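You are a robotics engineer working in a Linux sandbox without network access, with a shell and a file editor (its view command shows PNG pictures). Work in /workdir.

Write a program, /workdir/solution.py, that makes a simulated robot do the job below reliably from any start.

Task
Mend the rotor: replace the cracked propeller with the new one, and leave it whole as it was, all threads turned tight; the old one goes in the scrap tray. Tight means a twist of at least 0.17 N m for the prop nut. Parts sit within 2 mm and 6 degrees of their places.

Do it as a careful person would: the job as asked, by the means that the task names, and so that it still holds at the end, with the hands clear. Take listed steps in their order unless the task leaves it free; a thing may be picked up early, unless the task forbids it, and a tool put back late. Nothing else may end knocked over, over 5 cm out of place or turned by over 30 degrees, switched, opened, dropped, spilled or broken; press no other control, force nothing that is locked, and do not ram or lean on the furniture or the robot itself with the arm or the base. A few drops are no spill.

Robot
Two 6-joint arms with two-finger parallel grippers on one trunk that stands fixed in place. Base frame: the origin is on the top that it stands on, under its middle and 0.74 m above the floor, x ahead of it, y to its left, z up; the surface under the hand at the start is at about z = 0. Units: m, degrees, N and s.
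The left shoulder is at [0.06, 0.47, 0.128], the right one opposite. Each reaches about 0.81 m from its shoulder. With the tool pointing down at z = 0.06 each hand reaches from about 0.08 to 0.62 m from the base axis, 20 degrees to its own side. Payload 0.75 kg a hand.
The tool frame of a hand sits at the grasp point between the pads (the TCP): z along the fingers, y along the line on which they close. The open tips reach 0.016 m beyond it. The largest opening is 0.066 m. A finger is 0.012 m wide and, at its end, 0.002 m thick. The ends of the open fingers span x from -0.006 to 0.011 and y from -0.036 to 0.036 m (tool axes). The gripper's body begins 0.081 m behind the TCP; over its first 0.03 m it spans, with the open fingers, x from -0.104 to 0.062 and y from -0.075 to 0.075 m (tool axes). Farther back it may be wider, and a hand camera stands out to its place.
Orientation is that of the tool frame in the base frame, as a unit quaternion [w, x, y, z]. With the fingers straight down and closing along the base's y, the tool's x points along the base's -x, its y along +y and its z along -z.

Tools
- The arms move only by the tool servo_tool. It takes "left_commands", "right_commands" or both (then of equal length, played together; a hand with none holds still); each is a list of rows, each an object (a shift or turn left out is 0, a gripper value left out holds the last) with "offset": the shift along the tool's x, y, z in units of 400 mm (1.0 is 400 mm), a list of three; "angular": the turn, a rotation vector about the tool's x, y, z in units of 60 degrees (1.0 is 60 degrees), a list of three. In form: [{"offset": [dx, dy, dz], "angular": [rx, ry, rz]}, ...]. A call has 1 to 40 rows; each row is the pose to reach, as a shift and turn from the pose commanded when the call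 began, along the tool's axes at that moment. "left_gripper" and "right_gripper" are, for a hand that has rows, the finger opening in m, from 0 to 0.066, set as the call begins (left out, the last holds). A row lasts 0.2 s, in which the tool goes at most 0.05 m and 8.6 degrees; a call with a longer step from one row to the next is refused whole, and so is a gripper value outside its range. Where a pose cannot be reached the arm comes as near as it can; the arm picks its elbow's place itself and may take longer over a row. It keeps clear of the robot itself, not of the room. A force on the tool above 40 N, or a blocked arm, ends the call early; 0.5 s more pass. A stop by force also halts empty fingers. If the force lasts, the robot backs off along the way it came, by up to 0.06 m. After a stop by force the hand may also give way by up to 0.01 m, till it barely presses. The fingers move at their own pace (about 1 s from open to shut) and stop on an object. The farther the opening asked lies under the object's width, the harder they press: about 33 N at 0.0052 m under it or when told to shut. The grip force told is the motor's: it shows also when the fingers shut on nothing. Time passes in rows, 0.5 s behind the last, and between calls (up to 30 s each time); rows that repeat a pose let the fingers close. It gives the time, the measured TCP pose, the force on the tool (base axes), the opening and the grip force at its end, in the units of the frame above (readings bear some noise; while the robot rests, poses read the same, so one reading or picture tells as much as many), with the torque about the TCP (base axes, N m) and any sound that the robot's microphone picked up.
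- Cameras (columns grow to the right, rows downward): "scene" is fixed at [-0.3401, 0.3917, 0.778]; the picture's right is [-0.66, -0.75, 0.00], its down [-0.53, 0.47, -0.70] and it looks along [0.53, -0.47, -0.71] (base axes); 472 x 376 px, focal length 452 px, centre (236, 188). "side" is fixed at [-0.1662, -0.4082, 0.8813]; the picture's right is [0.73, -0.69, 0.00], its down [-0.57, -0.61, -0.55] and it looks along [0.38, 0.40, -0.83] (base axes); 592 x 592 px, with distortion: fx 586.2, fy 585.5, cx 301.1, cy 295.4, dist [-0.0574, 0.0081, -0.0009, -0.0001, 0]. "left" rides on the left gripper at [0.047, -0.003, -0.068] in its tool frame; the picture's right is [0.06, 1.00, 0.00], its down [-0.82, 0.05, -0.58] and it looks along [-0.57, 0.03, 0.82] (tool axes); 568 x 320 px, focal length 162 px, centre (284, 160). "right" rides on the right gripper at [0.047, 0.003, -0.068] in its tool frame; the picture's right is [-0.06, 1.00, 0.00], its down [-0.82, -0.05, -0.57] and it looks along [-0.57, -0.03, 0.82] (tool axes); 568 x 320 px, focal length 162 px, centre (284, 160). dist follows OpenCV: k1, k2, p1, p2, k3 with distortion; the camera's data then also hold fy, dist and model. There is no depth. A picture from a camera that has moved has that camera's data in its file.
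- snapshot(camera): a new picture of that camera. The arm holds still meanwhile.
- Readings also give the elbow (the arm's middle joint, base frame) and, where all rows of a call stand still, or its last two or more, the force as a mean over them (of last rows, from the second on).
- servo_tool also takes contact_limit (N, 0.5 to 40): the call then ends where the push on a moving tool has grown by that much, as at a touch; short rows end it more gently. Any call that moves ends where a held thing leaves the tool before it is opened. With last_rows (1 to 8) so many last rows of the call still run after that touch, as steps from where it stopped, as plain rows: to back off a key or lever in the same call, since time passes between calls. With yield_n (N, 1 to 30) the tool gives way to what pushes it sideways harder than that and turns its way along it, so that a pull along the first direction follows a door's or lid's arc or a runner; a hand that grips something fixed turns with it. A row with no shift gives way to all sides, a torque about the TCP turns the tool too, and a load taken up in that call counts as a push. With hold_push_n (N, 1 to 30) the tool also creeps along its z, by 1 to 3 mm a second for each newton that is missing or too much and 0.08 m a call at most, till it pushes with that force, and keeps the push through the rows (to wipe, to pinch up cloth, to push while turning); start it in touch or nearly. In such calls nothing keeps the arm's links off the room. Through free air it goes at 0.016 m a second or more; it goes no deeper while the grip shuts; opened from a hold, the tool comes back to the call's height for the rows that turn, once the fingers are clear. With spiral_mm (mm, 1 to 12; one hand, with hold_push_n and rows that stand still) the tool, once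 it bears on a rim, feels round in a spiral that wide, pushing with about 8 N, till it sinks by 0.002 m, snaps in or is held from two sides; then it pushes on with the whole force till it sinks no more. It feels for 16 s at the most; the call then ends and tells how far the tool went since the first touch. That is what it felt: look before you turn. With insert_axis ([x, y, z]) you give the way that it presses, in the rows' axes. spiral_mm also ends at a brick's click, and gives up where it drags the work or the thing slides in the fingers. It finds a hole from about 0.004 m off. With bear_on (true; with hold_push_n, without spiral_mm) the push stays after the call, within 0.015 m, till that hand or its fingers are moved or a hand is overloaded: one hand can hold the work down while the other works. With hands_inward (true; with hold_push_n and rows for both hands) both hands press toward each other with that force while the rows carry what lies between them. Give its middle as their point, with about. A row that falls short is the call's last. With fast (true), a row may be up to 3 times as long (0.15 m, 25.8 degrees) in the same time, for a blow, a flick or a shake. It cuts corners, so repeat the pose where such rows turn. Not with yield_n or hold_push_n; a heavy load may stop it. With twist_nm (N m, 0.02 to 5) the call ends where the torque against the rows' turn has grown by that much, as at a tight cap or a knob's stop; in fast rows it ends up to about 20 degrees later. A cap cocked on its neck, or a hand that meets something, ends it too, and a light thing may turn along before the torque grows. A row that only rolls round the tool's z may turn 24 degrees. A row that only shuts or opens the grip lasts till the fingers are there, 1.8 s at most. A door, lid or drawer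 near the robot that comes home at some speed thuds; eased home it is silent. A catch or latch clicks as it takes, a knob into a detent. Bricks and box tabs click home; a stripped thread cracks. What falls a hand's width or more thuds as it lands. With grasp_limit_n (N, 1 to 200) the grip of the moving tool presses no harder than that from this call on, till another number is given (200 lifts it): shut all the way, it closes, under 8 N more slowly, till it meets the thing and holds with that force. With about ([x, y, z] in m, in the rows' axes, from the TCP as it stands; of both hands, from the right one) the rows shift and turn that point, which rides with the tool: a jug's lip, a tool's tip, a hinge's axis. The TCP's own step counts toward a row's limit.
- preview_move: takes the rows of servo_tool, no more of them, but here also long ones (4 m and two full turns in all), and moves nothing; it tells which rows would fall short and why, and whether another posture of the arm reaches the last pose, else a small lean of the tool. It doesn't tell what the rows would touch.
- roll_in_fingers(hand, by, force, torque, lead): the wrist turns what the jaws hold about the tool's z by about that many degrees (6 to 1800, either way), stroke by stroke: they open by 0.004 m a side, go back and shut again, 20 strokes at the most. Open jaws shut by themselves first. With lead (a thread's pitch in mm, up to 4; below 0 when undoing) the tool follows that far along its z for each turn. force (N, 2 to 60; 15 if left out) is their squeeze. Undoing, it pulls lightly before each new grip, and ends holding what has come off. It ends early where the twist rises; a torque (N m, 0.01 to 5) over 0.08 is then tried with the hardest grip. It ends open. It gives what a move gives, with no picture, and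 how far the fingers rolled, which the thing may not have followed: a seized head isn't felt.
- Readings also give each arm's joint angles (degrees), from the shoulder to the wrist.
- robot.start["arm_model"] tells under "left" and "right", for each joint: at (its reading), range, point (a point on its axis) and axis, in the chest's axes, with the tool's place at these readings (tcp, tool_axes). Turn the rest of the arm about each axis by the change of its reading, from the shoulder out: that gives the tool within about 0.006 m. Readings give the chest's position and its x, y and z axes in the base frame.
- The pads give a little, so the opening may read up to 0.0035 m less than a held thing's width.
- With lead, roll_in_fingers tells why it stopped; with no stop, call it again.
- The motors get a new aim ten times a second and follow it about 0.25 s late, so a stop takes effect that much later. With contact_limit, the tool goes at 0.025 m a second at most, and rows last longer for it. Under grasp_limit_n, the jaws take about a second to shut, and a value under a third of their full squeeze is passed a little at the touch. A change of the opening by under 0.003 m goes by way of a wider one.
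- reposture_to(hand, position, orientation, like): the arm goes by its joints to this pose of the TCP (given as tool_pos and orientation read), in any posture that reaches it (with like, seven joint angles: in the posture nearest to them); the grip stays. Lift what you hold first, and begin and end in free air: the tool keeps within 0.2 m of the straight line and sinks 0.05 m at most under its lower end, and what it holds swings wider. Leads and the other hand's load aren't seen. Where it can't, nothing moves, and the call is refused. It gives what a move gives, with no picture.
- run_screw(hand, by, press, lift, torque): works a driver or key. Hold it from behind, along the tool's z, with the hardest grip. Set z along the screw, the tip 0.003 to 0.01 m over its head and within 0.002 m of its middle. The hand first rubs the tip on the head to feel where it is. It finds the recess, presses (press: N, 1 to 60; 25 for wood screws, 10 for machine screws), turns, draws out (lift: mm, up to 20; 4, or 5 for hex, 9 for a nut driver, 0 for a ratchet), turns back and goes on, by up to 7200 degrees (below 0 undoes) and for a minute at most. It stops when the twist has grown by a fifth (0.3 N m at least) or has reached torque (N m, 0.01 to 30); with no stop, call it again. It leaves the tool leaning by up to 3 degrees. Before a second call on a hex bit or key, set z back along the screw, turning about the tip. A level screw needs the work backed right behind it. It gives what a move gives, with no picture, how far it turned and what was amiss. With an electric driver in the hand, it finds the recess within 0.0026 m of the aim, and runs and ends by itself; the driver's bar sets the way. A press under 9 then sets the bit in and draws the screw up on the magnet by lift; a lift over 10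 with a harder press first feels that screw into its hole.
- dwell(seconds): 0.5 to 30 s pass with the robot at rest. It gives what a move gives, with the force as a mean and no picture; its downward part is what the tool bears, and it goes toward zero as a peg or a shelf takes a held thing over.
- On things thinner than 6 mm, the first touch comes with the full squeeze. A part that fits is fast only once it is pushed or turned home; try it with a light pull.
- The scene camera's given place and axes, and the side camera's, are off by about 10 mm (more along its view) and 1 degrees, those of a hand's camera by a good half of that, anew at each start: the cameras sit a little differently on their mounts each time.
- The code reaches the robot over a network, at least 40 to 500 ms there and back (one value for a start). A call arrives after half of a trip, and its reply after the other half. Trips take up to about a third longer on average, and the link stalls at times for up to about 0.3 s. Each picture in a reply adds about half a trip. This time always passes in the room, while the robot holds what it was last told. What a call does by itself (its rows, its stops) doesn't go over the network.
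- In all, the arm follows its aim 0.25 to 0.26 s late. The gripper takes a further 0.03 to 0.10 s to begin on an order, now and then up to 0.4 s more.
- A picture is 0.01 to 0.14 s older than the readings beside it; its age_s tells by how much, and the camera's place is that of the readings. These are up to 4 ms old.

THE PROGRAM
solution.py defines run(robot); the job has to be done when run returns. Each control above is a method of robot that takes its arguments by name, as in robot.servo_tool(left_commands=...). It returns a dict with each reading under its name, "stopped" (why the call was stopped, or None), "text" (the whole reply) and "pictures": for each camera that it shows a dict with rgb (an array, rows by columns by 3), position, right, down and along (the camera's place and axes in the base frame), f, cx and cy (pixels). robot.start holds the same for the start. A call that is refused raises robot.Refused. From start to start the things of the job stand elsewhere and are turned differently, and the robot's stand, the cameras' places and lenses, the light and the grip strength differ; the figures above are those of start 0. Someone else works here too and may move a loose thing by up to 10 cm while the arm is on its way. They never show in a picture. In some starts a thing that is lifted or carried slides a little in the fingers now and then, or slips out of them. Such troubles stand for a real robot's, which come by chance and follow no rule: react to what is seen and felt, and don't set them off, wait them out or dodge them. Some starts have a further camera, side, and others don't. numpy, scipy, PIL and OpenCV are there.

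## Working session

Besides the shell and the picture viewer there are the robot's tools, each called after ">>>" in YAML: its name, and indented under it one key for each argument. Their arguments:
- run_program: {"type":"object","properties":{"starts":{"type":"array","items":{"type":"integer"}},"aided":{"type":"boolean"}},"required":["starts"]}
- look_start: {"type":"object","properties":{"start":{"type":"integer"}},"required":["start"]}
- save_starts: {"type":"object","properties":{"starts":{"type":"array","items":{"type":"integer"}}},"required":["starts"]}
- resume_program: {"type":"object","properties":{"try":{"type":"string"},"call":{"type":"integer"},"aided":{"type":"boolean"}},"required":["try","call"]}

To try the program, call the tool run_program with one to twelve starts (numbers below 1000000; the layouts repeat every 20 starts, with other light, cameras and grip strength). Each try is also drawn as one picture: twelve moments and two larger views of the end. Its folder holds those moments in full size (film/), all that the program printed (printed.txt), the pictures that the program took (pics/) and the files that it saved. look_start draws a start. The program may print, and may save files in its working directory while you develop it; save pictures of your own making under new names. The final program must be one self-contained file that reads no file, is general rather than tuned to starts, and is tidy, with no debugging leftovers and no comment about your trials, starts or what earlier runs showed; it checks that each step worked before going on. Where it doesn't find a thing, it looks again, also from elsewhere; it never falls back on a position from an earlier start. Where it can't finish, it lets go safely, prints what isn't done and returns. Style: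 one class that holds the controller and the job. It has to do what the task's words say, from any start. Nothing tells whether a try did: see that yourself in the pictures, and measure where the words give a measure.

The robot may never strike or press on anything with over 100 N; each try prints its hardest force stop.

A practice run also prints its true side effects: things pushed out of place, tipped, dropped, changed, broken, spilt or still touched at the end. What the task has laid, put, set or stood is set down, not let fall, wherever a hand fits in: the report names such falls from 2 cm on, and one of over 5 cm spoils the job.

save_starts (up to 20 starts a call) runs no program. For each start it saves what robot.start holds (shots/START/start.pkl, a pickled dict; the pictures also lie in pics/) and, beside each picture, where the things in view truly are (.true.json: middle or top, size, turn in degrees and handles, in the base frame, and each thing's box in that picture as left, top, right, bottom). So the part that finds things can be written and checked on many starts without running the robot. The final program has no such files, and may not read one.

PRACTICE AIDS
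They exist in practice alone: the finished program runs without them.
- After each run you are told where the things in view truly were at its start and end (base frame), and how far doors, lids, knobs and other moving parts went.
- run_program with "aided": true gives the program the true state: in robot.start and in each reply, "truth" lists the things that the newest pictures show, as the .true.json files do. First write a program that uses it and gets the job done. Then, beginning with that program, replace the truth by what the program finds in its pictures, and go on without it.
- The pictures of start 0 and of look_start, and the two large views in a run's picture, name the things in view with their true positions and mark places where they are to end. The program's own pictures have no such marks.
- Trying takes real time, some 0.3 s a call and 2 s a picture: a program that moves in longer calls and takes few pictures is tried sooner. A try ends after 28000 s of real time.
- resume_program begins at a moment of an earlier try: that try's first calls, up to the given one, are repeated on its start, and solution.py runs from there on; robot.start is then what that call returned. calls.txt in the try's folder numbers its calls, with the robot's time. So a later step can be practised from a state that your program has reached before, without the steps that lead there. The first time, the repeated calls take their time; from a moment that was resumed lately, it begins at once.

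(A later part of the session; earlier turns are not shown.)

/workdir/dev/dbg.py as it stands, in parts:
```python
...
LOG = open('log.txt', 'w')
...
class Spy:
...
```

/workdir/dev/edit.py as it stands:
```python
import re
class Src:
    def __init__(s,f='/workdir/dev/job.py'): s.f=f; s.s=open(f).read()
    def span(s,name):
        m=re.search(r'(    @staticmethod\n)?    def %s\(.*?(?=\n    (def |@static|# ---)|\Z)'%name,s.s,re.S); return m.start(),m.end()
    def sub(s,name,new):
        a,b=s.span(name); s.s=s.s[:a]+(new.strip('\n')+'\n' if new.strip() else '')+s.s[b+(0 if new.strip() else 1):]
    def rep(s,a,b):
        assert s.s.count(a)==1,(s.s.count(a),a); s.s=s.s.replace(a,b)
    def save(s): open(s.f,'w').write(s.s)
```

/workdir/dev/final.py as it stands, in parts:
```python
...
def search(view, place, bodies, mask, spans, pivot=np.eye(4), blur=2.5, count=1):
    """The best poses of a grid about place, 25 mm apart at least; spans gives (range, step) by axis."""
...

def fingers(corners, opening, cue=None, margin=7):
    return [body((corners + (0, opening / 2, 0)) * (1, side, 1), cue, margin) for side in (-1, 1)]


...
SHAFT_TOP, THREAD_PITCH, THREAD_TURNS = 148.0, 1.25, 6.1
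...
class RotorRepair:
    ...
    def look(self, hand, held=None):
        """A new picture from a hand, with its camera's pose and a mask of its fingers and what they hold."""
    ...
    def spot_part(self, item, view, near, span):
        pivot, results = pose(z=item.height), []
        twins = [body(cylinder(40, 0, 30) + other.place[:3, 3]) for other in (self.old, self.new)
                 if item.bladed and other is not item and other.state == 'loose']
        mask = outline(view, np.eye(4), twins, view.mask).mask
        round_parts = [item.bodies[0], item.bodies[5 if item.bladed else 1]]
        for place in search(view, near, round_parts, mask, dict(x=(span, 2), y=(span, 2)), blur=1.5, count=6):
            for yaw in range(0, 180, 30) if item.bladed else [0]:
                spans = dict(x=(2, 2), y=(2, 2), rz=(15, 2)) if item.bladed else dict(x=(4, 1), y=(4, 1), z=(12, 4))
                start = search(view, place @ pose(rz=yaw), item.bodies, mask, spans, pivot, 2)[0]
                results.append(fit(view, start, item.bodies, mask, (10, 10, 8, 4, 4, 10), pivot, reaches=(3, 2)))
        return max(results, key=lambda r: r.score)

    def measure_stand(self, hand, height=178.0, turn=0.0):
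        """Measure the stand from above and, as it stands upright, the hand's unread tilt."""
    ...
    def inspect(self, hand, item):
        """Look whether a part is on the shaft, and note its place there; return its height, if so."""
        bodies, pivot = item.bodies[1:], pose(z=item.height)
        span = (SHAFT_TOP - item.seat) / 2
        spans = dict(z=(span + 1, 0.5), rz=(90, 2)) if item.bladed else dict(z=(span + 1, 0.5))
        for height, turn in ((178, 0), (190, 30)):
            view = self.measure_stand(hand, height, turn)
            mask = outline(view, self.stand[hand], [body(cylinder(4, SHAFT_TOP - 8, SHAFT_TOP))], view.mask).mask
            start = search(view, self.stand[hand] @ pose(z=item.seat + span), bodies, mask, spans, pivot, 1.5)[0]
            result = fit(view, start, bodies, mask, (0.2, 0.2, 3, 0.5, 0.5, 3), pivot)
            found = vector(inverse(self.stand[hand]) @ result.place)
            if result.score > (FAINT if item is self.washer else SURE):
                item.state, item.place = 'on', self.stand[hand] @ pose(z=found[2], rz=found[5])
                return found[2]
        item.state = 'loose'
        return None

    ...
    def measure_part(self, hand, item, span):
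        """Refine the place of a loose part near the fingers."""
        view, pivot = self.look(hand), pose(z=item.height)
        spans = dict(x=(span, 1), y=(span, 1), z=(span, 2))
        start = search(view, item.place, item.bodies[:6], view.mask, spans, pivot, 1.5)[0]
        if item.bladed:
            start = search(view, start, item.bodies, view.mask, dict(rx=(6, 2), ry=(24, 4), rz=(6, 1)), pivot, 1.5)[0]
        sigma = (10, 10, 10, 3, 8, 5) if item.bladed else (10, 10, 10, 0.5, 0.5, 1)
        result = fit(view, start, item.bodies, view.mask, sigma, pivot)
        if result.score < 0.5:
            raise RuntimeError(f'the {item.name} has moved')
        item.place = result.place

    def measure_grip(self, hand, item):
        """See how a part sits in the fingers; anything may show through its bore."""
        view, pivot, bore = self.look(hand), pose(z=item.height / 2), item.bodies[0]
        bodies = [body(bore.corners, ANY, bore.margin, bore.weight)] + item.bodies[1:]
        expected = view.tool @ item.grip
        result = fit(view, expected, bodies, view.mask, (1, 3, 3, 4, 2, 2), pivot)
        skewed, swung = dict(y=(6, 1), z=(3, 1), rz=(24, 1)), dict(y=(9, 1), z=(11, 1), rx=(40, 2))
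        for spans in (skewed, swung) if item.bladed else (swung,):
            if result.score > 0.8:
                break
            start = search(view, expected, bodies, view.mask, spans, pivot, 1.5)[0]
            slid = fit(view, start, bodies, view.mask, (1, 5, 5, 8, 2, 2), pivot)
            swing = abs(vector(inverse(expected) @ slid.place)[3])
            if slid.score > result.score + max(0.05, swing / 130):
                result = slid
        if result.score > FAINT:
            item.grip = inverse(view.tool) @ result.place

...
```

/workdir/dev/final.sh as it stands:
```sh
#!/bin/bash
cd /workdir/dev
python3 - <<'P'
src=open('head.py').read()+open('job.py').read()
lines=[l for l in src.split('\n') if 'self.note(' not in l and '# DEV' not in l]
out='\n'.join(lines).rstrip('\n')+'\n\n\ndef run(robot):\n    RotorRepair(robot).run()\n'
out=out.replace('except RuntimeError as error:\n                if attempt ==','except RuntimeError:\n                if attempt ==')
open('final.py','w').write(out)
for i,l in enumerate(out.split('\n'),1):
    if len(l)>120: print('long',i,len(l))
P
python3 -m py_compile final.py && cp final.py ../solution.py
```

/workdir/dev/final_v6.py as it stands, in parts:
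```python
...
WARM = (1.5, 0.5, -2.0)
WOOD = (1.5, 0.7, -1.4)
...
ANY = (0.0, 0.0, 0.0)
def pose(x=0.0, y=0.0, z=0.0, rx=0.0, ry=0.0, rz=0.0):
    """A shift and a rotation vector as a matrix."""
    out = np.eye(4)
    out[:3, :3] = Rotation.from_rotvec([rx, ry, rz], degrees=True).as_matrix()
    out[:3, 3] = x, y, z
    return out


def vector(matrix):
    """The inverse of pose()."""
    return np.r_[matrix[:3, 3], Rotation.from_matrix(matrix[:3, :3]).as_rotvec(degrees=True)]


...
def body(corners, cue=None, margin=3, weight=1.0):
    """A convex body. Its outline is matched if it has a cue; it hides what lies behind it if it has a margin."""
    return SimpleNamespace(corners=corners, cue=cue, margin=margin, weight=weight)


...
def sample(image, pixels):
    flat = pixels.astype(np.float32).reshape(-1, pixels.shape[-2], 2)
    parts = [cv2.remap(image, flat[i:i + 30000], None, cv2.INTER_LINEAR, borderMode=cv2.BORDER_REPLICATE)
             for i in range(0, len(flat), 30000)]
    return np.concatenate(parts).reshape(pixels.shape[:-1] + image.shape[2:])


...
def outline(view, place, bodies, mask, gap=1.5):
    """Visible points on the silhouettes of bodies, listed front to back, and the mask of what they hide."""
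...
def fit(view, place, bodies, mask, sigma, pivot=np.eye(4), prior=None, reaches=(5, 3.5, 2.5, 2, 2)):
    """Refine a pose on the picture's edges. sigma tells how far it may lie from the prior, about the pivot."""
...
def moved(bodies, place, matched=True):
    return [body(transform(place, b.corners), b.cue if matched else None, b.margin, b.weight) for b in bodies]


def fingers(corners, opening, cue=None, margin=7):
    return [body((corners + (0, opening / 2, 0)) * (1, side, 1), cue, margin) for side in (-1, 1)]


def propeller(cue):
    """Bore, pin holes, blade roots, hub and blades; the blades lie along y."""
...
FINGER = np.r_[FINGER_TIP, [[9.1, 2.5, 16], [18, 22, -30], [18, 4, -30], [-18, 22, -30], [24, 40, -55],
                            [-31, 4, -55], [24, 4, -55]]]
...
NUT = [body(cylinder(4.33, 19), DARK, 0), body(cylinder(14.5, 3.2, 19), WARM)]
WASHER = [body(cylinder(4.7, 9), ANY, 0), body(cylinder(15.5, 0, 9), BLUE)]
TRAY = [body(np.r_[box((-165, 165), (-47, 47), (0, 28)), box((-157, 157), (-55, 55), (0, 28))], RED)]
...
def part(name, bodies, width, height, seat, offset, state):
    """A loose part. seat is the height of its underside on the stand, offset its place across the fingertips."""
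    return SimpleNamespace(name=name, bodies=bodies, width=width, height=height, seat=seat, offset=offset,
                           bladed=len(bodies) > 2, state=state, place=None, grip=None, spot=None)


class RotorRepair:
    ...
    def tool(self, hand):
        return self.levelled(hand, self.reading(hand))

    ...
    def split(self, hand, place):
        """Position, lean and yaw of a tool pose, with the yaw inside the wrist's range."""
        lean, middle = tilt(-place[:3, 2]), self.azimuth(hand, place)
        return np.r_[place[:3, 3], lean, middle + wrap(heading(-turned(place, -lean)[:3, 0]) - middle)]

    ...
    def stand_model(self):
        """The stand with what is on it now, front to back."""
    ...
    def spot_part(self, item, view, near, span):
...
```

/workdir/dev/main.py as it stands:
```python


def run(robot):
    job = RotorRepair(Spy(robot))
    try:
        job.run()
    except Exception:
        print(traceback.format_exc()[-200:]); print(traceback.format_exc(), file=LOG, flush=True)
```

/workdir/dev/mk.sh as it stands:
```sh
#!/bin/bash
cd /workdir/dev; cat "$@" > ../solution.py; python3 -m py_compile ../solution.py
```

```bash
cd /workdir && d=$(ls -d runs/*_start1118 | tail -1); echo $d; grep -E " cal | discover | stand right| spot new| sweep " $d/log.txt | cut -c1-170 | head -44
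```

```text
runs/070_start1118
[3 4s] cal left [ 1.04 -0.08 -0.61 -0.    0.24 -0.17] 0.54
[6 8s] cal left [ 1.21 -0.11 -0.73 -0.05  0.16 -0.12] 0.51
[9 13s] cal right [-0.04  0.57  4.48  0.02 -0.01 -0.21] 0.55
[12 17s] cal right [ 0.26  0.68  4.5   0.09 -0.24 -0.13] 0.58
[14 19s] discover new propeller v005 [178.62  51.89  -0.29   1.31  -0.28   8.55] 0.35
[17 24s] discover new propeller v006 [116.94  66.45   0.13  -1.39   0.59  11.93] 0.33
[20 30s] discover new propeller v007 [ 154.23 -222.29    0.07    0.26   -2.37  147.61] 0.46
[23 36s] discover new propeller v008 [ 521.26 -139.64   -0.34   -0.76   -1.12   45.04] 0.30
[26 43s] discover new propeller v009 [ 75.27 251.12   0.32  -1.18  -1.25  -0.32] 0.30
[29 51s] discover new propeller v010 [ 67.87 -81.23  -3.26   3.87  -1.11 -15.18] 0.42
[32 57s] discover new propeller v011 [ 134.56 -235.45   -4.16   -1.18    4.48  147.91] 0.68
[35 62s] discover scrap tray v012 [212.07 254.86  -5.19   4.71  -0.06   2.03] 0.96
[37 65s] discover stand v013 [164.18   0.85   0.6   -0.72  -0.74   1.98] 0.84
[40 71s] stand right v014 [160.35   6.41 132.83  -1.82  -3.46   1.34] 0.85 [0.49 0.85 0.   0.   0.   0.   0.38 0.9  0.68 0.   0.   0.89 0.   1.   0.   1.  ]
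[42 73s] stand right v015 [152.97  10.41 136.54   0.11   0.02   1.77] 0.85 [0.68 0.86 0.   0.   0.   0.   0.4  0.91 0.64 0.   0.   0.9  0.   1.   0.   1.  ]
[195 332s] stand right v038 [153.34  10.45 135.24  -0.12  -0.15   2.19] 0.99 [0.   0.   0.   0.98 0.   1.   0.   1.  ]
[198 337s] spot new propeller v039 [ 139.69 -206.14    2.51    0.91   -0.94  148.49] 0.37 true(134,-208,13 y56 t0)
[200 340s] sweep new propeller v040 [ 135.91 -209.62    5.71    2.47   -2.68  147.42] 0.43 true(134,-208,13 y56 t0)
[203 345s] sweep new propeller v041 [198.01 -78.49   2.35   0.56   3.32 165.96] 0.34 true(134,-208,13 y56 t0)
[206 351s] sweep new propeller v042 [ 138.9  -209.08   -1.03    1.11   -1.44  147.2 ] 0.37 true(134,-208,13 y56 t0)
[209 356s] sweep new propeller v043 [309.28  14.03  -2.54   2.3    1.56 106.85] 0.31 true(134,-208,13 y56 t0)
[212 363s] sweep new propeller v044 [ 88.98  15.64  -0.23  -0.61  -0.59 111.19] 0.34 true(134,-208,13 y56 t0)
[215 371s] sweep new propeller v045 [ 440.45 -258.51    0.85    0.3    -1.47   -3.76] 0.32 true(134,-208,13 y56 t0)
[218 377s] sweep new propeller v046 [ 132.83 -211.94    5.17    0.08   -2.3   147.51] 0.63 true(134,-208,13 y56 t0)
[220 381s] spot new propeller v047 [ 141.6  -206.79   -2.88    0.52   -2.82  148.04] 0.35 true(134,-208,13 y56 t0)
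[223 386s] sweep new propeller v048 [267.96  98.6   -0.22   2.25   0.15  98.16] 0.25 true(134,-208,13 y56 t0)
[226 393s] sweep new propeller v049 [ 132.73 -205.89   -1.67   -1.54   -0.57  146.74] 0.30 true(134,-208,13 y56 t0)
[229 403s] sweep new propeller v050 [212.99   6.77   0.73  -0.92   0.29 152.87] 0.24 true(134,-208,13 y56 t0)
[232 412s] sweep new propeller v051 [  79.08 -318.18    0.52   -0.42   -0.3    43.05] 0.25 true(134,-208,13 y56 t0)
[235 421s] sweep new propeller v052 [361.51 312.06  -2.72  -1.53   2.34   3.52] 0.25 true(134,-208,13 y56 t0)
[242 434s] stand right v053 [153.05  10.33 135.25   0.09   0.08   2.17] 0.98 [0.   0.   0.   0.95 0.   1.   0.   1.  ]
[245 439s] spot new propeller v054 [ 139.79 -205.59    0.31    2.82   -1.46  148.08] 0.34 true(134,-208,13 y56 t0)
[247 442s] sweep new propeller v055 [ 135.22 -209.27    3.32    0.76   -1.89  147.26] 0.38 true(134,-208,13 y56 t0)
[250 447s] sweep new propeller v056 [185.01 -83.76   0.51  -0.77  -0.05  -4.27] 0.36 true(134,-208,13 y56 t0)
[253 452s] sweep new propeller v057 [ 138.92 -209.54   -0.51    1.34   -1.47  147.64] 0.47 true(134,-208,13 y56 t0)
[255 455s] spot new propeller v058 [ 140.84 -207.97    1.05    0.18   -0.62  148.5 ] 0.32 true(134,-208,13 y56 t0)
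[258 461s] sweep new propeller v059 [309.25  14.69  -0.86  -1.13   0.72 107.32] 0.31 true(134,-208,13 y56 t0)
[261 468s] sweep new propeller v060 [ 137.22 -208.27    1.87    0.16   -0.95  146.91] 0.37 true(134,-208,13 y56 t0)
[264 475s] sweep new propeller v061 [92.06 -5.35 -1.2  -0.1   1.25 79.1 ] 0.33 true(134,-208,13 y56 t0)
[267 482s] sweep new propeller v062 [ 132.84 -213.26    6.57    0.94   -1.25  147.52] 0.68 true(134,-208,13 y56 t0)
[269 485s] spot new propeller v063 [ 141.04 -210.27    1.03    0.44    0.23  147.9 ] 0.40 true(134,-208,13 y56 t0)
[272 490s] sweep new propeller v064 [267.91  98.42  -0.39   2.15   0.38  97.89] 0.27 true(134,-208,13 y56 t0)
[275 498s] sweep new propeller v065 [ 133.06 -206.44   -0.86   -1.78   -0.56  146.64] 0.31 true(134,-208,13 y56 t0)
[278 507s] sweep new propeller v066 [ 41.3  297.58   0.95   0.19   1.51  39.43] 0.23 true(134,-208,13 y56 t0)
```

```bash
cd /workdir && cat > /tmp/ov1.py <<'E'
import sys,pickle,re,numpy as np,cv2,copy
sys.path.insert(0,'/workdir/dev')
from final_v6 import *
from PIL import Image
from multiprocessing import Pool
cv2.setNumThreads(1)
np.set_printoptions(precision=1,suppress=True,linewidth=200)
d='/workdir/runs/070_start1118/'
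def load(n):
    p=pickle.load(open(d+n+'.pkl','rb')); img=np.array(Image.open(d+n+'.png'))
    v=SimpleNamespace(image=img.astype(np.float32),focal=p['focal'],centre=p['centre'],tool=p['tool'],camera=p['camera'],clear=np.zeros(img.shape[:2],np.uint8),hand=p['hand'],p=p)
    v.mask=outline(v,v.tool,fingers(FINGER,p['opening']),v.clear).mask
    return v
CUR={'id':lambda a:a,'g2':lambda a:255*(a/255)**2,'g3':lambda a:255*(a/255)**3,'g5':lambda a:255*(a/255)**5,'knee':lambda a:np.interp(a,(0,215,255),(0,90,255))}
def job(a):
    n,cur,cue=a; v=load(n); lvl=np.median(v.image[v.mask==0].mean(1)); sat=(v.image[v.mask==0].max(1)>250).mean()
    v.image=CUR[cur](v.image).astype(np.float32)
    J=RotorRepair.__new__(RotorRepair); J.new=part('n',propeller({'W':WOOD,'A':ANY}[cue]),33,13,112,3,'loose'); J.old=part('o',propeller(ANY),33,13,112,3,'on')
    r=J.spot_part(J.new,v,pose(137,-210),60)
    return n,round(lvl),round(sat,2),cur,cue,vector(r.place),round(r.score,2),r.shares[[0,1,2,5,6,7]].round(1)
if __name__=='__main__':
    A=[(n,c,q) for n in ('v039','v047','v054','v040','v049') for q in 'WA' for c in CUR]
    with Pool(2) as P:
        for r in P.map(job,A): print(*r)
E
OMP_NUM_THREADS=1 OPENBLAS_NUM_THREADS=1 python3 /tmp/ov1.py
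```

```text
v039 254 0.89 id W [ 139.4 -205.9    1.8    2.4   -0.6  148.2] 0.36 [1.  1.  1.  0.  0.6 0.1]
v039 254 0.89 g2 W [ 138.8 -207.2    6.3    3.7   -0.2  148.3] 0.49 [1.  1.  1.  0.1 0.8 0.2]
v039 254 0.89 g3 W [ 144.2 -225.4    1.6   -5.    -0.1  157.4] 0.39 [0.4 0.1 0.5 0.3 0.4 0.4]
v039 254 0.89 g5 W [ 143.1 -224.4   -2.8   -5.8    0.9  158.7] 0.43 [0.5 0.4 0.7 0.4 0.4 0.5]
v039 254 0.89 knee W [ 139.4 -207.1    5.4    0.8   -0.1  148.7] 0.74 [1.  1.  1.  0.6 0.8 0.6]
v039 254 0.89 id A [ 139.8 -206.8    4.4   -0.2    0.1  148.7] 0.61 [1.  1.  1.  0.6 0.4 0.6]
v039 254 0.89 g2 A [ 139.7 -206.8    4.3   -0.4   -0.1  148.7] 0.76 [1.  1.  1.  0.7 0.7 0.7]
v039 254 0.89 g3 A [ 139.7 -206.8    4.3   -0.4   -0.4  148.7] 0.8 [1.  1.  1.  0.7 0.8 0.7]
v039 254 0.89 g5 A [ 139.7 -206.8    4.6   -0.4   -0.5  148.7] 0.84 [1.  1.  1.  0.8 0.9 0.8]
v039 254 0.89 knee A [ 139.6 -206.8    4.4    0.    -0.3  148.7] 0.82 [1.  1.  1.  0.7 0.9 0.8]
v047 254 0.9 id W [ 141.6 -206.8   -2.7    0.2   -2.8  148.1] 0.35 [1.  1.  1.  0.1 0.5 0. ]
v047 254 0.9 g2 W [ 140.5 -207.7    2.5    4.7   -2.2  147.8] 0.43 [1.  1.  1.  0.2 0.6 0.1]
v047 254 0.9 g3 W [ 143.8 -226.9   -0.7    2.2   -2.1  150.9] 0.34 [0.5 0.1 0.6 0.4 0.4 0.2]
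v047 254 0.9 g5 W [ 145.  -188.4   -2.7    0.3    2.9  147. ] 0.43 [0.2 0.4 0.3 0.5 0.4 0.5]
v047 254 0.9 knee W [ 141.1 -208.1    2.9    0.2   -0.9  148.5] 0.63 [1.  1.  1.  0.6 0.6 0.5]
v047 254 0.9 id A [ 141.1 -208.1    2.2    1.4   -1.1  148.5] 0.59 [1.  1.  1.  0.6 0.4 0.6]
v047 254 0.9 g2 A [ 141.1 -208.1    2.4    1.1   -0.8  148.5] 0.74 [1.  1.  1.  0.7 0.6 0.7]
v047 254 0.9 g3 A [ 141.1 -208.2    2.8    0.6   -0.6  148.5] 0.79 [1.  1.  1.  0.8 0.7 0.8]
v047 254 0.9 g5 A [ 141.1 -208.3    3.6    0.4   -0.5  148.5] 0.82 [1.  1.  1.  0.9 0.8 0.8]
v047 254 0.9 knee A [ 141.  -208.3    3.6    0.5   -0.4  148.5] 0.76 [1.  1.  1.  0.7 0.7 0.7]
v054 254 0.9 id W [ 139.7 -205.4   -0.5    3.2   -1.1  148. ] 0.34 [1.  1.  0.9 0.  0.6 0.1]
v054 254 0.9 g2 W [ 139.5 -206.4    3.1    3.5   -0.8  148.1] 0.44 [1.  1.  1.  0.1 0.7 0.2]
v054 254 0.9 g3 W [ 143.5 -186.8   -2.2   -2.     3.7  147.3] 0.38 [0.3 0.4 0.  0.4 0.4 0.4]
v054 254 0.9 g5 W [ 143.1 -187.6    0.    -1.9    4.7  147.3] 0.42 [0.3 0.5 0.  0.4 0.4 0.4]
v054 254 0.9 knee W [ 139.3 -208.1    8.2    2.5    0.3  148.5] 0.71 [1.  1.  1.  0.5 0.8 0.7]
v054 254 0.9 id A [ 140.  -207.     4.1   -0.3   -0.5  148.8] 0.59 [1.  1.  1.  0.5 0.4 0.6]
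v054 254 0.9 g2 A [ 140.  -207.2    4.6   -0.5   -0.3  148.8] 0.74 [1.  1.  1.  0.7 0.7 0.7]
v054 254 0.9 g3 A [ 140.  -207.3    4.5   -0.6   -0.1  148.7] 0.79 [1.  1.  1.  0.7 0.8 0.7]
v054 254 0.9 g5 A [ 140.  -207.     4.6    0.2   -1.6  148.7] 0.84 [1.  1.  1.  0.8 0.9 0.8]
v054 254 0.9 knee A [ 140.  -207.     4.6    0.3   -1.5  148.7] 0.83 [1.  1.  1.  0.7 0.9 0.8]
v040 253 0.8 id W [ 136.  -209.8    6.2    2.2   -2.5  147.5] 0.43 [1.  0.4 0.4 0.  0.6 0.3]
v040 253 0.8 g2 W [ 178.5 -175.5    1.3   -0.5    0.3  151.7] 0.3 [0.7 0.1 0.  0.2 0.2 0.4]
v040 253 0.8 g3 W [ 121.7 -222.5    6.6    0.3   -6.3  142.8] 0.41 [0.5 0.  0.1 0.4 0.6 0.4]
v040 253 0.8 g5 W [ 122.2 -222.2    1.6   -1.3   -0.7  148.4] 0.42 [0.6 0.1 0.3 0.4 0.6 0.4]
v040 253 0.8 knee W [ 148.6 -221.8    0.6   -4.4   -1.3  158.1] 0.37 [0.8 0.3 0.  0.5 0.4 0.3]
v040 253 0.8 id A [ 135.3 -209.4    4.4    3.4   -1.2  148. ] 0.54 [1.  0.3 0.4 0.5 0.5 0.6]
v040 253 0.8 g2 A [ 138.1 -210.2    0.6    1.4    2.3  146.7] 0.42 [0.2 0.  0.  0.1 0.5 0.6]
v040 253 0.8 g3 A [ 137.4 -209.2   -0.3    1.9    4.1  147.4] 0.48 [0.2 0.2 0.1 0.3 0.4 0.7]
v040 253 0.8 g5 A [ 134.7 -207.8   -1.1    2.7    0.   147.4] 0.61 [0.9 0.2 0.4 0.8 0.2 0.9]
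v040 253 0.8 knee A [ 135.7 -209.6    6.     3.4   -2.1  147.7] 0.81 [1.  0.6 0.8 0.6 0.9 0.8]
v049 254 0.75 id W [ 132.7 -206.3   -1.3   -1.2   -0.6  146.8] 0.31 [1.  0.  0.1 0.  0.5 0.1]
v049 254 0.75 g2 W [ 148.9 -217.3    0.2    1.1   -2.3  151. ] 0.39 [0.5 0.  0.1 0.3 0.4 0.4]
v049 254 0.75 g3 W [ 152.7 -211.5    1.     0.1   -0.5  151.3] 0.41 [0.9 0.1 0.1 0.5 0.4 0.4]
v049 254 0.75 g5 W [ 153.3 -212.5    3.2    1.3   -0.   151.7] 0.39 [0.8 0.2 0.1 0.3 0.4 0.4]
v049 254 0.75 knee W [ 151.5 -218.4    2.7   -1.4   -1.5  152.1] 0.36 [0.9 0.  0.3 0.4 0.5 0.2]
v049 254 0.75 id A [ 134.8 -212.     1.2   -0.7    1.3  146.7] 0.28 [0.4 0.1 0.  0.3 0.2 0.5]
v049 254 0.75 g2 A [ 135.5 -212.2    1.7   -0.8    2.6  146.7] 0.43 [0.4 0.3 0.  0.4 0.4 0.6]
v049 254 0.75 g3 A [ 136.5 -206.8   -2.9   -1.7   -0.2  150.9] 0.42 [0.1 0.  0.2 0.2 0.5 0.6]
v049 254 0.75 g5 A [ 136.2 -211.3    0.5   -0.1    2.1  145.8] 0.57 [0.2 0.1 0.3 0.5 0.7 0.6]
v049 254 0.75 knee A [ 134.1 -210.3   -4.6   -1.9    2.   145.1] 0.53 [0.1 0.1 0.3 0.5 0.7 0.6]
```

```bash
cd /workdir && cat > /tmp/ov2.py <<'E'
import sys,pickle,glob,re,collections,random,numpy as np,cv2
sys.path.insert(0,'/workdir/dev')
from final_v6 import *
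from PIL import Image
from multiprocessing import Pool
cv2.setNumThreads(1)
np.set_printoptions(precision=2,suppress=True,linewidth=200)
B={'prop nut':NUT,'prop washer':WASHER,'cracked propeller':propeller(WARM),'new propeller':propeller(WOOD),'scrap tray':TRAY}
H={'prop nut':(19,134),'prop washer':(9,125),'cracked propeller':(13,112),'new propeller':(13,112)}
def items():
    S=collections.defaultdict(list)
    for d in sorted(glob.glob('/workdir/runs/*/log.txt')):
        d=d[:-7]
        if not 24<=int(d.split('/')[-2][:3])<55: continue
        for l in open(d+'log.txt'):
            m=re.match(r'\[\d+ \d+s\] (discover|stand|inspect|tray|in tray|part|grip|spot) ?([a-z ]*?) ?(v\d+) \[([^\]]*)\] ([\d.]+)',l)
            if not m or float(m.group(5))<0.55: continue
            kind,name,vn,vec,score=m.groups()
            if kind=='stand': name='stand'
            if kind=='tray': name='scrap tray'
            if kind=='in tray': name='cracked propeller'
            S[kind,name].append((kind,name,d+vn,np.array(vec.split(),float)))
    return S
def setup(kind,name,f,vec):
    p=pickle.load(open(f+'.pkl','rb')); img=np.array(Image.open(f+'.png')).astype(np.float32)
    v=SimpleNamespace(image=img,focal=p['focal'],centre=p['centre'],tool=p['tool'],camera=p['camera'],clear=np.zeros(img.shape[:2],np.uint8),p=p)
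    hid=fingers(FINGER,p['opening']); o=p['parts']['cracked propeller']
    if kind=='tray' and o['state']=='held': hid=hid+moved(B['cracked propeller'],o['grip'],False)
    v.mask=outline(v,v.tool,hid,v.clear).mask
    place=pose(*vec); pivot=pose(z=H.get(name,(0,))[0]); sig=(10,10,10,3,8,5) if 'propeller' in name else (10,10,10,.5,.5,1)
    if name=='stand':
        J=RotorRepair.__new__(RotorRepair)
        for a,n in (('nut','prop nut'),('washer','prop washer'),('old','cracked propeller'),('new','new propeller')):
            setattr(J,a,SimpleNamespace(state=p['parts'][n]['state'],seat=H[n][1],height=H[n][0],bodies=B[n]))
        bodies=J.stand_model(); pivot=pose(z=140); sig=(8,8,8,2,2,3)
        if kind=='stand': place=place@pose(z=-140)
    elif kind=='grip':
        b=B[name][0]; bodies=[body(b.corners,ANY,b.margin,b.weight)]+B[name][1:]; place=v.tool@p['parts'][name]['grip']@place; sig=(1,3,3,4,2,2)
    elif kind=='inspect':
        bodies=B[name][1:]; place=p['stand'][p['hand']]@place; sig=(.2,.2,3,.5,.5,3)
    else: bodies=B[name]
    if name=='cracked propeller' and kind in('in tray',): bodies=propeller(ANY)
    return v,place,bodies,pivot,sig
LV=(215,240,270,330)
def job(a):
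    v,place,bodies,pivot,sig=setup(*a); img=v.image; lvl=np.median(img[v.mask==0].mean(1))
    r0=fit(v,place,bodies,v.mask,sig,pivot,reaches=(3,2,2)); out=[]
    for L in LV:
        base=np.clip(img*L/lvl,0,254); row=[]
        for var in range(3):
            v.image=(base if var==0 else np.interp(base,(0,215,255),(0,90,255))).astype(np.float32)
            bs=[body(b.corners,ANY if var==2 and b.cue in (WOOD,WARM) else b.cue,b.margin,b.weight) for b in bodies]
            r=fit(v,r0.place,bs,v.mask,sig,pivot)
            row.append((r.score,np.linalg.norm((r.place@pivot-r0.place@pivot)[:3,3]),(base[v.mask==0].max(1)>250).mean()))
        out.append(row)
    return r0.score,np.array(out)
if __name__=='__main__':
    random.seed(1)
    with Pool(2) as P:
        for k,v in sorted(items().items()):
            if k[0] in('discover','in tray'): continue
            R=P.map(job,random.sample(v,24)); A=np.array([r[1] for r in R])
            print(k,'plain min %.2f'%min(r[0] for r in R))
            for i,L in enumerate(LV):
                print('  ',L,'sat %.2f'%np.median(A[:,i,0,2]),' | '.join('%.2f/%.2f e%.1f'%(A[:,i,j,0].min(),np.median(A[:,i,j,0]),np.percentile(A[:,i,j,1],90)) for j in range(3)))
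E
OMP_NUM_THREADS=1 OPENBLAS_NUM_THREADS=1 python3 /tmp/ov2.py
```

```text
('grip', 'cracked propeller') plain min 0.28
   215 sat 0.27 0.29/0.77 e0.2 | 0.22/0.42 e0.8 | 0.80/0.89 e1.4
   240 sat 0.54 0.29/0.77 e0.4 | 0.24/0.48 e0.9 | 0.83/0.91 e1.2
   270 sat 0.65 0.29/0.80 e0.7 | 0.29/0.73 e0.9 | 0.82/0.90 e1.3
   330 sat 0.74 0.26/0.75 e1.4 | 0.28/0.78 e1.0 | 0.73/0.86 e1.6
('grip', 'new propeller') plain min 0.59
   215 sat 0.22 0.58/0.73 e0.1 | 0.30/0.55 e0.5 | 0.76/0.91 e0.6
   240 sat 0.56 0.60/0.75 e0.3 | 0.41/0.68 e1.5 | 0.79/0.95 e0.8
   270 sat 0.68 0.68/0.78 e0.7 | 0.59/0.79 e1.0 | 0.79/0.93 e1.1
   330 sat 0.76 0.40/0.61 e1.9 | 0.50/0.73 e1.5 | 0.51/0.79 e1.5
('grip', 'prop nut') plain min 0.87
   215 sat 0.40 0.91/0.94 e0.2 | 0.35/0.71 e2.1 | 0.82/0.91 e1.4
   240 sat 0.53 0.87/0.93 e0.5 | 0.44/0.81 e1.2 | 0.82/0.92 e1.1
   270 sat 0.63 0.85/0.92 e0.7 | 0.64/0.89 e0.9 | 0.78/0.90 e0.9
   330 sat 0.69 0.77/0.89 e1.9 | 0.80/0.88 e1.3 | 0.79/0.90 e1.3
('grip', 'prop washer') plain min 0.82
   215 sat 0.22 0.81/0.89 e0.1 | 0.73/0.85 e2.0 | 0.73/0.85 e2.0
   240 sat 0.55 0.82/0.89 e0.2 | 0.70/0.85 e2.1 | 0.70/0.85 e2.1
   270 sat 0.69 0.81/0.88 e0.6 | 0.76/0.84 e1.7 | 0.76/0.84 e1.7
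   330 sat 0.77 0.80/0.88 e1.8 | 0.71/0.84 e1.2 | 0.71/0.84 e1.2
('inspect', 'cracked propeller') plain min 0.77
   215 sat 0.23 0.77/0.83 e0.2 | 0.43/0.48 e0.6 | 0.80/0.88 e1.4
   240 sat 0.55 0.79/0.85 e0.2 | 0.37/0.46 e0.7 | 0.83/0.90 e1.1
   270 sat 0.67 0.82/0.88 e0.6 | 0.54/0.71 e0.3 | 0.82/0.91 e0.4
   330 sat 0.76 0.77/0.89 e0.9 | 0.76/0.89 e1.3 | 0.79/0.91 e1.3
('inspect', 'new propeller') plain min 0.68
   215 sat 0.31 0.73/0.83 e0.4 | 0.57/0.75 e0.6 | 0.77/0.87 e0.5
   240 sat 0.57 0.66/0.79 e0.3 | 0.55/0.73 e1.0 | 0.72/0.88 e0.5
   270 sat 0.71 0.61/0.76 e0.3 | 0.66/0.84 e0.4 | 0.82/0.90 e0.4
   330 sat 0.79 0.39/0.63 e0.4 | 0.60/0.79 e0.5 | 0.73/0.84 e0.6
('inspect', 'prop nut') plain min 0.31
   215 sat 0.15 0.47/0.90 e0.4 | 0.33/0.70 e1.1 | 0.42/0.76 e0.9
   240 sat 0.56 0.48/0.88 e0.5 | 0.13/0.59 e1.1 | 0.46/0.78 e0.6
   270 sat 0.74 0.49/0.87 e0.6 | 0.31/0.79 e0.7 | 0.46/0.81 e0.8
   330 sat 0.83 0.48/0.83 e0.6 | 0.37/0.83 e0.6 | 0.39/0.83 e0.6
('inspect', 'prop washer') plain min 0.57
   215 sat 0.18 0.58/0.83 e0.4 | 0.47/0.67 e0.5 | 0.47/0.67 e0.5
   240 sat 0.54 0.59/0.84 e0.3 | 0.41/0.72 e1.4 | 0.41/0.72 e1.4
   270 sat 0.67 0.54/0.83 e0.5 | 0.58/0.75 e1.1 | 0.58/0.75 e1.1
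   330 sat 0.75 0.59/0.83 e0.9 | 0.55/0.73 e0.5 | 0.55/0.73 e0.5
('part', 'new propeller') plain min 0.80
   215 sat 0.12 0.71/0.92 e0.2 | 0.72/0.83 e5.7 | 0.72/0.84 e4.9
   240 sat 0.59 0.61/0.84 e0.8 | 0.76/0.87 e3.0 | 0.80/0.88 e2.3
   270 sat 0.78 0.48/0.72 e1.6 | 0.69/0.83 e1.8 | 0.82/0.88 e1.8
   330 sat 0.85 0.25/0.48 e2.6 | 0.45/0.60 e4.4 | 0.62/0.77 e2.1
('part', 'prop nut') plain min 0.58
   215 sat 0.20 0.58/0.90 e3.6 | 0.49/0.78 e3.6 | 0.49/0.76 e3.0
   240 sat 0.53 0.57/0.90 e5.0 | 0.48/0.82 e4.0 | 0.59/0.81 e3.4
   270 sat 0.62 0.51/0.91 e7.6 | 0.52/0.77 e4.2 | 0.63/0.78 e7.7
   330 sat 0.70 0.50/0.89 e9.7 | 0.55/0.76 e8.2 | 0.51/0.82 e9.4
('part', 'prop washer') plain min 0.97
   215 sat 0.21 0.96/1.00 e0.2 | 0.78/0.98 e3.6 | 0.78/0.98 e3.6
   240 sat 0.53 0.95/1.00 e1.0 | 0.69/0.96 e5.3 | 0.69/0.96 e5.3
   270 sat 0.70 0.97/1.00 e1.7 | 0.71/0.83 e6.6 | 0.71/0.83 e6.6
   330 sat 0.79 0.94/1.00 e3.2 | 0.85/0.94 e5.2 | 0.85/0.94 e5.2
('spot', 'new propeller') plain min 0.81
   215 sat 0.13 0.78/0.92 e0.5 | 0.77/0.85 e11.9 | 0.75/0.84 e10.3
   240 sat 0.57 0.58/0.86 e1.6 | 0.78/0.92 e6.4 | 0.85/0.93 e7.3
   270 sat 0.80 0.42/0.70 e5.7 | 0.72/0.89 e4.8 | 0.81/0.90 e4.1
   330 sat 0.86 0.24/0.34 e12.1 | 0.39/0.56 e12.2 | 0.65/0.73 e7.4
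('spot', 'prop nut') plain min 0.54
   215 sat 0.19 0.49/0.94 e12.8 | 0.53/0.84 e15.2 | 0.56/0.84 e14.7
   240 sat 0.56 0.52/0.94 e11.4 | 0.46/0.90 e13.7 | 0.55/0.90 e13.4
   270 sat 0.69 0.44/0.88 e12.7 | 0.44/0.85 e13.6 | 0.49/0.84 e12.7
   330 sat 0.78 0.48/0.85 e18.1 | 0.48/0.78 e16.2 | 0.49/0.78 e16.3
('spot', 'prop washer') plain min 0.75
   215 sat 0.16 0.77/1.00 e1.1 | 0.67/0.84 e12.8 | 0.67/0.84 e12.8
   240 sat 0.55 0.75/1.00 e1.4 | 0.58/0.83 e9.9 | 0.58/0.83 e9.9
   270 sat 0.70 0.76/1.00 e2.2 | 0.50/0.86 e23.7 | 0.50/0.86 e23.7
   330 sat 0.76 0.77/1.00 e5.3 | 0.57/0.98 e12.1 | 0.57/0.98 e12.1
('stand', 'stand') plain min 0.77
   215 sat 0.21 0.77/0.87 e0.2 | 0.53/0.70 e0.5 | 0.74/0.86 e0.7
   240 sat 0.56 0.77/0.87 e0.3 | 0.48/0.67 e0.7 | 0.74/0.87 e1.7
   270 sat 0.73 0.78/0.86 e0.4 | 0.56/0.77 e1.8 | 0.74/0.87 e1.9
   330 sat 0.80 0.69/0.82 e1.3 | 0.72/0.83 e2.3 | 0.74/0.87 e2.4
('tray', 'scrap tray') plain min 0.73
   215 sat 0.22 0.72/0.89 e0.2 | 0.61/0.85 e1.2 | 0.61/0.85 e1.2
   240 sat 0.54 0.72/0.88 e0.2 | 0.64/0.89 e2.6 | 0.64/0.89 e2.6
   270 sat 0.69 0.73/0.88 e0.3 | 0.59/0.88 e3.7 | 0.59/0.88 e3.7
   330 sat 0.83 0.73/0.87 e0.8 | 0.57/0.87 e4.0 | 0.57/0.87 e4.0
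```

```bash
cd /workdir/dev && cp head.py head_v6.py && cp job.py job_v9.py && python3 - <<'E'
s=open('head.py').read()
a='''def fingers(corners, opening, cue=None, margin=7):'''
assert s.count(a)==1
s=s.replace(a,'''def legible(view, bodies):
    """A view and bodies to match. Where glare washes wood out, the highlights are stretched and any edge counts."""
    if all(b.cue != WOOD for b in bodies) or np.median(view.image[view.mask == 0]) < 240:
        return view, bodies
    image = np.interp(view.image, (0, 215, 255), (0, 90, 255)).astype(np.float32)
    return (SimpleNamespace(**dict(vars(view), image=image)),
            [body(b.corners, ANY if b.cue == WOOD else b.cue, b.margin, b.weight) for b in bodies])


'''+a)
open('head.py','w').write(s)
from edit import Src
S=Src()
S.rep('''        pivot, results = pose(z=item.height), []
        twins =''','''        view, bodies = legible(view, item.bodies)
        pivot, results = pose(z=item.height), []
        twins =''')
S.rep("round_parts = [item.bodies[0], item.bodies[5 if item.bladed else 1]]","round_parts = [bodies[0], bodies[5 if item.bladed else 1]]")
S.rep("start = search(view, place @ pose(rz=yaw), item.bodies, mask, spans, pivot, 2)[0]","start = search(view, place @ pose(rz=yaw), bodies, mask, spans, pivot, 2)[0]")
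S.rep("results.append(fit(view, start, item.bodies, mask,","results.append(fit(view, start, bodies, mask,")
S.rep("        bodies, pivot = item.bodies[1:], pose(z=item.height)\n        span = (SHAFT_TOP - item.seat) / 2\n","        pivot, span = pose(z=item.height), (SHAFT_TOP - item.seat) / 2\n")
S.rep("            view = self.measure_stand(hand, height, turn)\n","            view, bodies = legible(self.measure_stand(hand, height, turn), item.bodies[1:])\n")
S.rep('''        view, pivot = self.look(hand), pose(z=item.height)
        spans = dict(x=(span, 1), y=(span, 1), z=(span, 2))
        start = search(view, item.place, item.bodies[:6],''','''        view, bodies = legible(self.look(hand), item.bodies)
        pivot, spans = pose(z=item.height), dict(x=(span, 1), y=(span, 1), z=(span, 2))
        start = search(view, item.place, bodies[:6],''')
S.rep("start = search(view, start, item.bodies, view.mask, dict(rx=(6, 2), ry=(24, 4)","start = search(view, start, bodies, view.mask, dict(rx=(6, 2), ry=(24, 4)")
S.rep("result = fit(view, start, item.bodies, view.mask, sigma, pivot)","result = fit(view, start, bodies, view.mask, sigma, pivot)")
S.rep('''        view, pivot, bore = self.look(hand), pose(z=item.height / 2), item.bodies[0]
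        bodies = [body(bore.corners, ANY, bore.margin, bore.weight)] + item.bodies[1:]
''','''        pivot, bore = pose(z=item.height / 2), item.bodies[0]
        view, bodies = legible(self.look(hand), [body(bore.corners, ANY, bore.margin, bore.weight)] + item.bodies[1:])
''')
S.save()
E
./final.sh; diff final_v6.py final.py | grep -c '^[<>]'
cat > glare.py <<'E'


_snap = Spy.__getattr__
def glaring(s, k):
    call = _snap(s, k)
    if k != 'snapshot': return call
    def snap(**a):
        o = call(**a); h = a['camera']; p = o['pictures'][h]
        G = s.__dict__.setdefault('gain', {})
        if h not in G:
            level = 270 + 25 * (int(abs(s.start['right_tool_pos'][0]) * 1e4) % 3)
            G[h] = level / np.median(p['rgb'][:110, 120:450]); print('TEXT gain', h, level, G[h], file=LOG, flush=True)
        p['rgb'] = np.clip(p['rgb'] * G[h], 0, 254).astype(np.uint8)
        return o
    return snap
Spy.__getattr__ = glaring
E
./mk.sh head.py job.py dbg.py main.py
```

```text
35
```

>>> run_program:
  starts: [1118,711]
  aided: true

```text
start 1118: the program ran to its end; ended at 651 s after 394 calls; force stops 0; side effects: none; picture: runs/071_start1118/film.png
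truly, at the start (base frame, m): new propeller middle [0.134, -0.208, 0.013], turned 56.0 degrees; prop washer middle [0.15, 0.01, 0.13], turned -90.0 degrees; prop nut middle [0.15, 0.01, 0.144], turned -90.0 degrees; cracked propeller middle [0.15, 0.01, 0.119], turned -90.0 degrees; scrap tray top [0.205, 0.26, 0.004], turned -90.0 degrees; leaflet middle [0.465, -0.056, 0.133], turned -83.0 degrees; scrap tray middle [0.205, 0.26, 0.014], turned -90.0 degrees; peg board middle [0.117, -0.241, 0.008], turned -83.0 degrees
truly, at the end (base frame, m): new propeller middle [0.15, 0.01, 0.119], turned 88.0 degrees; prop washer middle [0.15, 0.01, 0.13], turned 176.0 degrees; prop nut middle [0.15, 0.01, 0.144], turned 141.0 degrees; cracked propeller middle [0.206, 0.256, 0.011], turned 0.0 degrees; scrap tray top [0.205, 0.26, 0.004], turned -90.0 degrees; scrap tray middle [0.205, 0.26, 0.014], turned -90.0 degrees; peg board middle [0.112, -0.24, 0.008], turned -83.0 degrees

start 711: the program ran to its end; ended at 622 s after 350 calls; force stops 0; side effects: none; picture: runs/071_start711/film.png
truly, at the start (base frame, m): new propeller middle [0.148, -0.304, 0.007], turned 148.0 degrees; prop washer middle [0.25, 0.01, 0.13], turned -90.0 degrees; prop nut middle [0.25, 0.01, 0.144], turned -90.0 degrees; cracked propeller middle [0.25, 0.01, 0.119], turned -90.0 degrees; scrap tray top [0.305, 0.26, 0.004], turned -90.0 degrees; peg board middle [0.28, -0.23, 0.008], turned -90.0 degrees; leaflet middle [0.514, -0.09, 0.133], turned -101.0 degrees; scrap tray middle [0.305, 0.26, 0.014], turned -90.0 degrees
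truly, at the end (base frame, m): new propeller middle [0.25, 0.01, 0.119], turned -90.0 degrees; prop washer middle [0.25, 0.01, 0.13], turned -91.0 degrees; prop nut middle [0.25, 0.01, 0.144], turned 153.0 degrees; cracked propeller middle [0.305, 0.261, 0.011], turned 0.0 degrees; scrap tray top [0.305, 0.26, 0.004], turned -90.0 degrees; scrap tray middle [0.305, 0.26, 0.014], turned -90.0 degrees; peg board middle [0.28, -0.23, 0.008], turned -90.0 degrees
```

```bash
cd /workdir && d=$(ls -d runs/*_start1118 | tail -1); echo $d; grep -E "new propeller|MISHAP| over | pushed " $d/log.txt | cut -c1-190 | head -30; cd dev; ./mk.sh head.py job.py dbg.py glare.py main.py
```

```text
runs/071_start1118
[14 19s] discover new propeller v005 [ 145.12 -229.22   -2.63   -0.62    0.71  147.22] 0.76
[183 294s] ===== fit_part new propeller
[190 307s] spot new propeller v033 [ 139.41 -208.23    4.58    0.99   -0.6   148.82] 0.82 true(134,-208,13 y56 t0)
[190 307s]   approach new propeller 8 0.86 [ 141.12 -205.84   20.59    0.63    0.59   -0.     58.82]
[192 309s] part new propeller v034 [ 139.73 -210.2     3.81    0.29    0.13  -30.22] 0.83 [1.   1.   1.   0.   0.   0.77 0.78 0.84] true(134,-208,13 y56 t0)
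[192 309s]   approach new propeller 8 0.49 [ 141.25 -207.69   19.82    0.31    0.04   -0.     59.78]
[194 311s] part new propeller v035 [ 138.74 -210.49    4.03    0.39    0.86  -29.79] 0.92 [1.   1.   1.   0.   0.   0.87 0.94 0.91] true(134,-208,13 y56 t0)
[203 324s]   seized new propeller [-0.24 -1.95 -0.43  0.72  0.06  0.33] F [-0. -1.  1.] Tz 0.06 w 31.7 j6 16.8
[208 328s] grip new propeller v036 [-0.07 -2.26 -0.45 -0.65 -0.28  0.7 ] 0.82 [0.87 0.67 0.89 0.   0.   0.78 0.   0.83] depth 13.0 true(133,-212,30 y57 t2)
[210 331s] grip new propeller v037 [-0.06  0.09 -0.35  0.09 -0.29 -0.11] 0.91 [0.81 0.78 1.   0.   0.   0.9  0.   0.94] depth 12.7 true(133,-208,157 y58 t2)
[212 333s] grip new propeller v038 [ 0.08  0.26 -0.15 -0.01  0.61  0.14] 0.93 [0.88 1.   1.   0.   0.   1.   0.   0.91] depth 12.5 true(194,-242,172 y58 t2)
[214 336s] grip new propeller v039 [ 0.11  0.05 -0.02  0.56 -0.53 -0.04] 0.99 [1.   1.   1.   0.   0.   0.95 0.   1.  ] depth 12.5 true(195,-243,184 y89 t2)
[216 340s] grip new propeller v040 [-0.06 -0.28  0.34 -0.14  0.36 -0.02] 0.99 [1.   1.   1.   0.   0.   1.   0.   0.98] depth 12.8 true(149,-37,175 y90 t1)
[218 342s] grip new propeller v041 [ 0.04  0.46 -3.98  0.01 -0.05  1.05] 0.93 [0.97 1.   1.   0.   0.   0.98 0.63 0.94] depth 8.8 true(153,7,163 y91 t1)
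[230 354s]   over [  0.02  -0.39 153.47  -0.87   0.34  -0.  ] true(150,10,161 y90 t1)
[232 359s]   pushed [  0.68  -0.16 116.55  -0.45   0.24   0.3 ] F [-0.  1.  5.] Tz 0.00 w 31.9 j6 -10.5 true(150,10,124 y90 t1) v042
[240 372s] inspect new propeller v044 [  0.08   0.   112.4    0.23   0.03  -0.04] 0.91 [1.   1.   0.   0.   0.81 0.98 0.89] true(150,10,119 y89 t0)
[279 426s]   over [  -0.19   -0.32  154.63    0.06    0.72 -164.98] true(150,10,160 y175 t2)
[281 431s]   pushed [  -0.13   -0.7   131.72   -0.06    0.38 -164.72] F [-1.  3.  5.] Tz 0.02 w 29.8 j6 4.4 true(150,10,137 y175 t5) v053
[319 480s]   over [  -0.66    0.44  153.9    -0.14    1.75 -165.09] true(150,11,164 y152 t0)
[321 485s]   pushed [  -0.75    0.07  141.75    0.1    -0.61 -165.02] F [  2. -10.   8.] Tz -0.01 w 27.3 j6 5.0 true(150,10,151 y151 t0) v064
```

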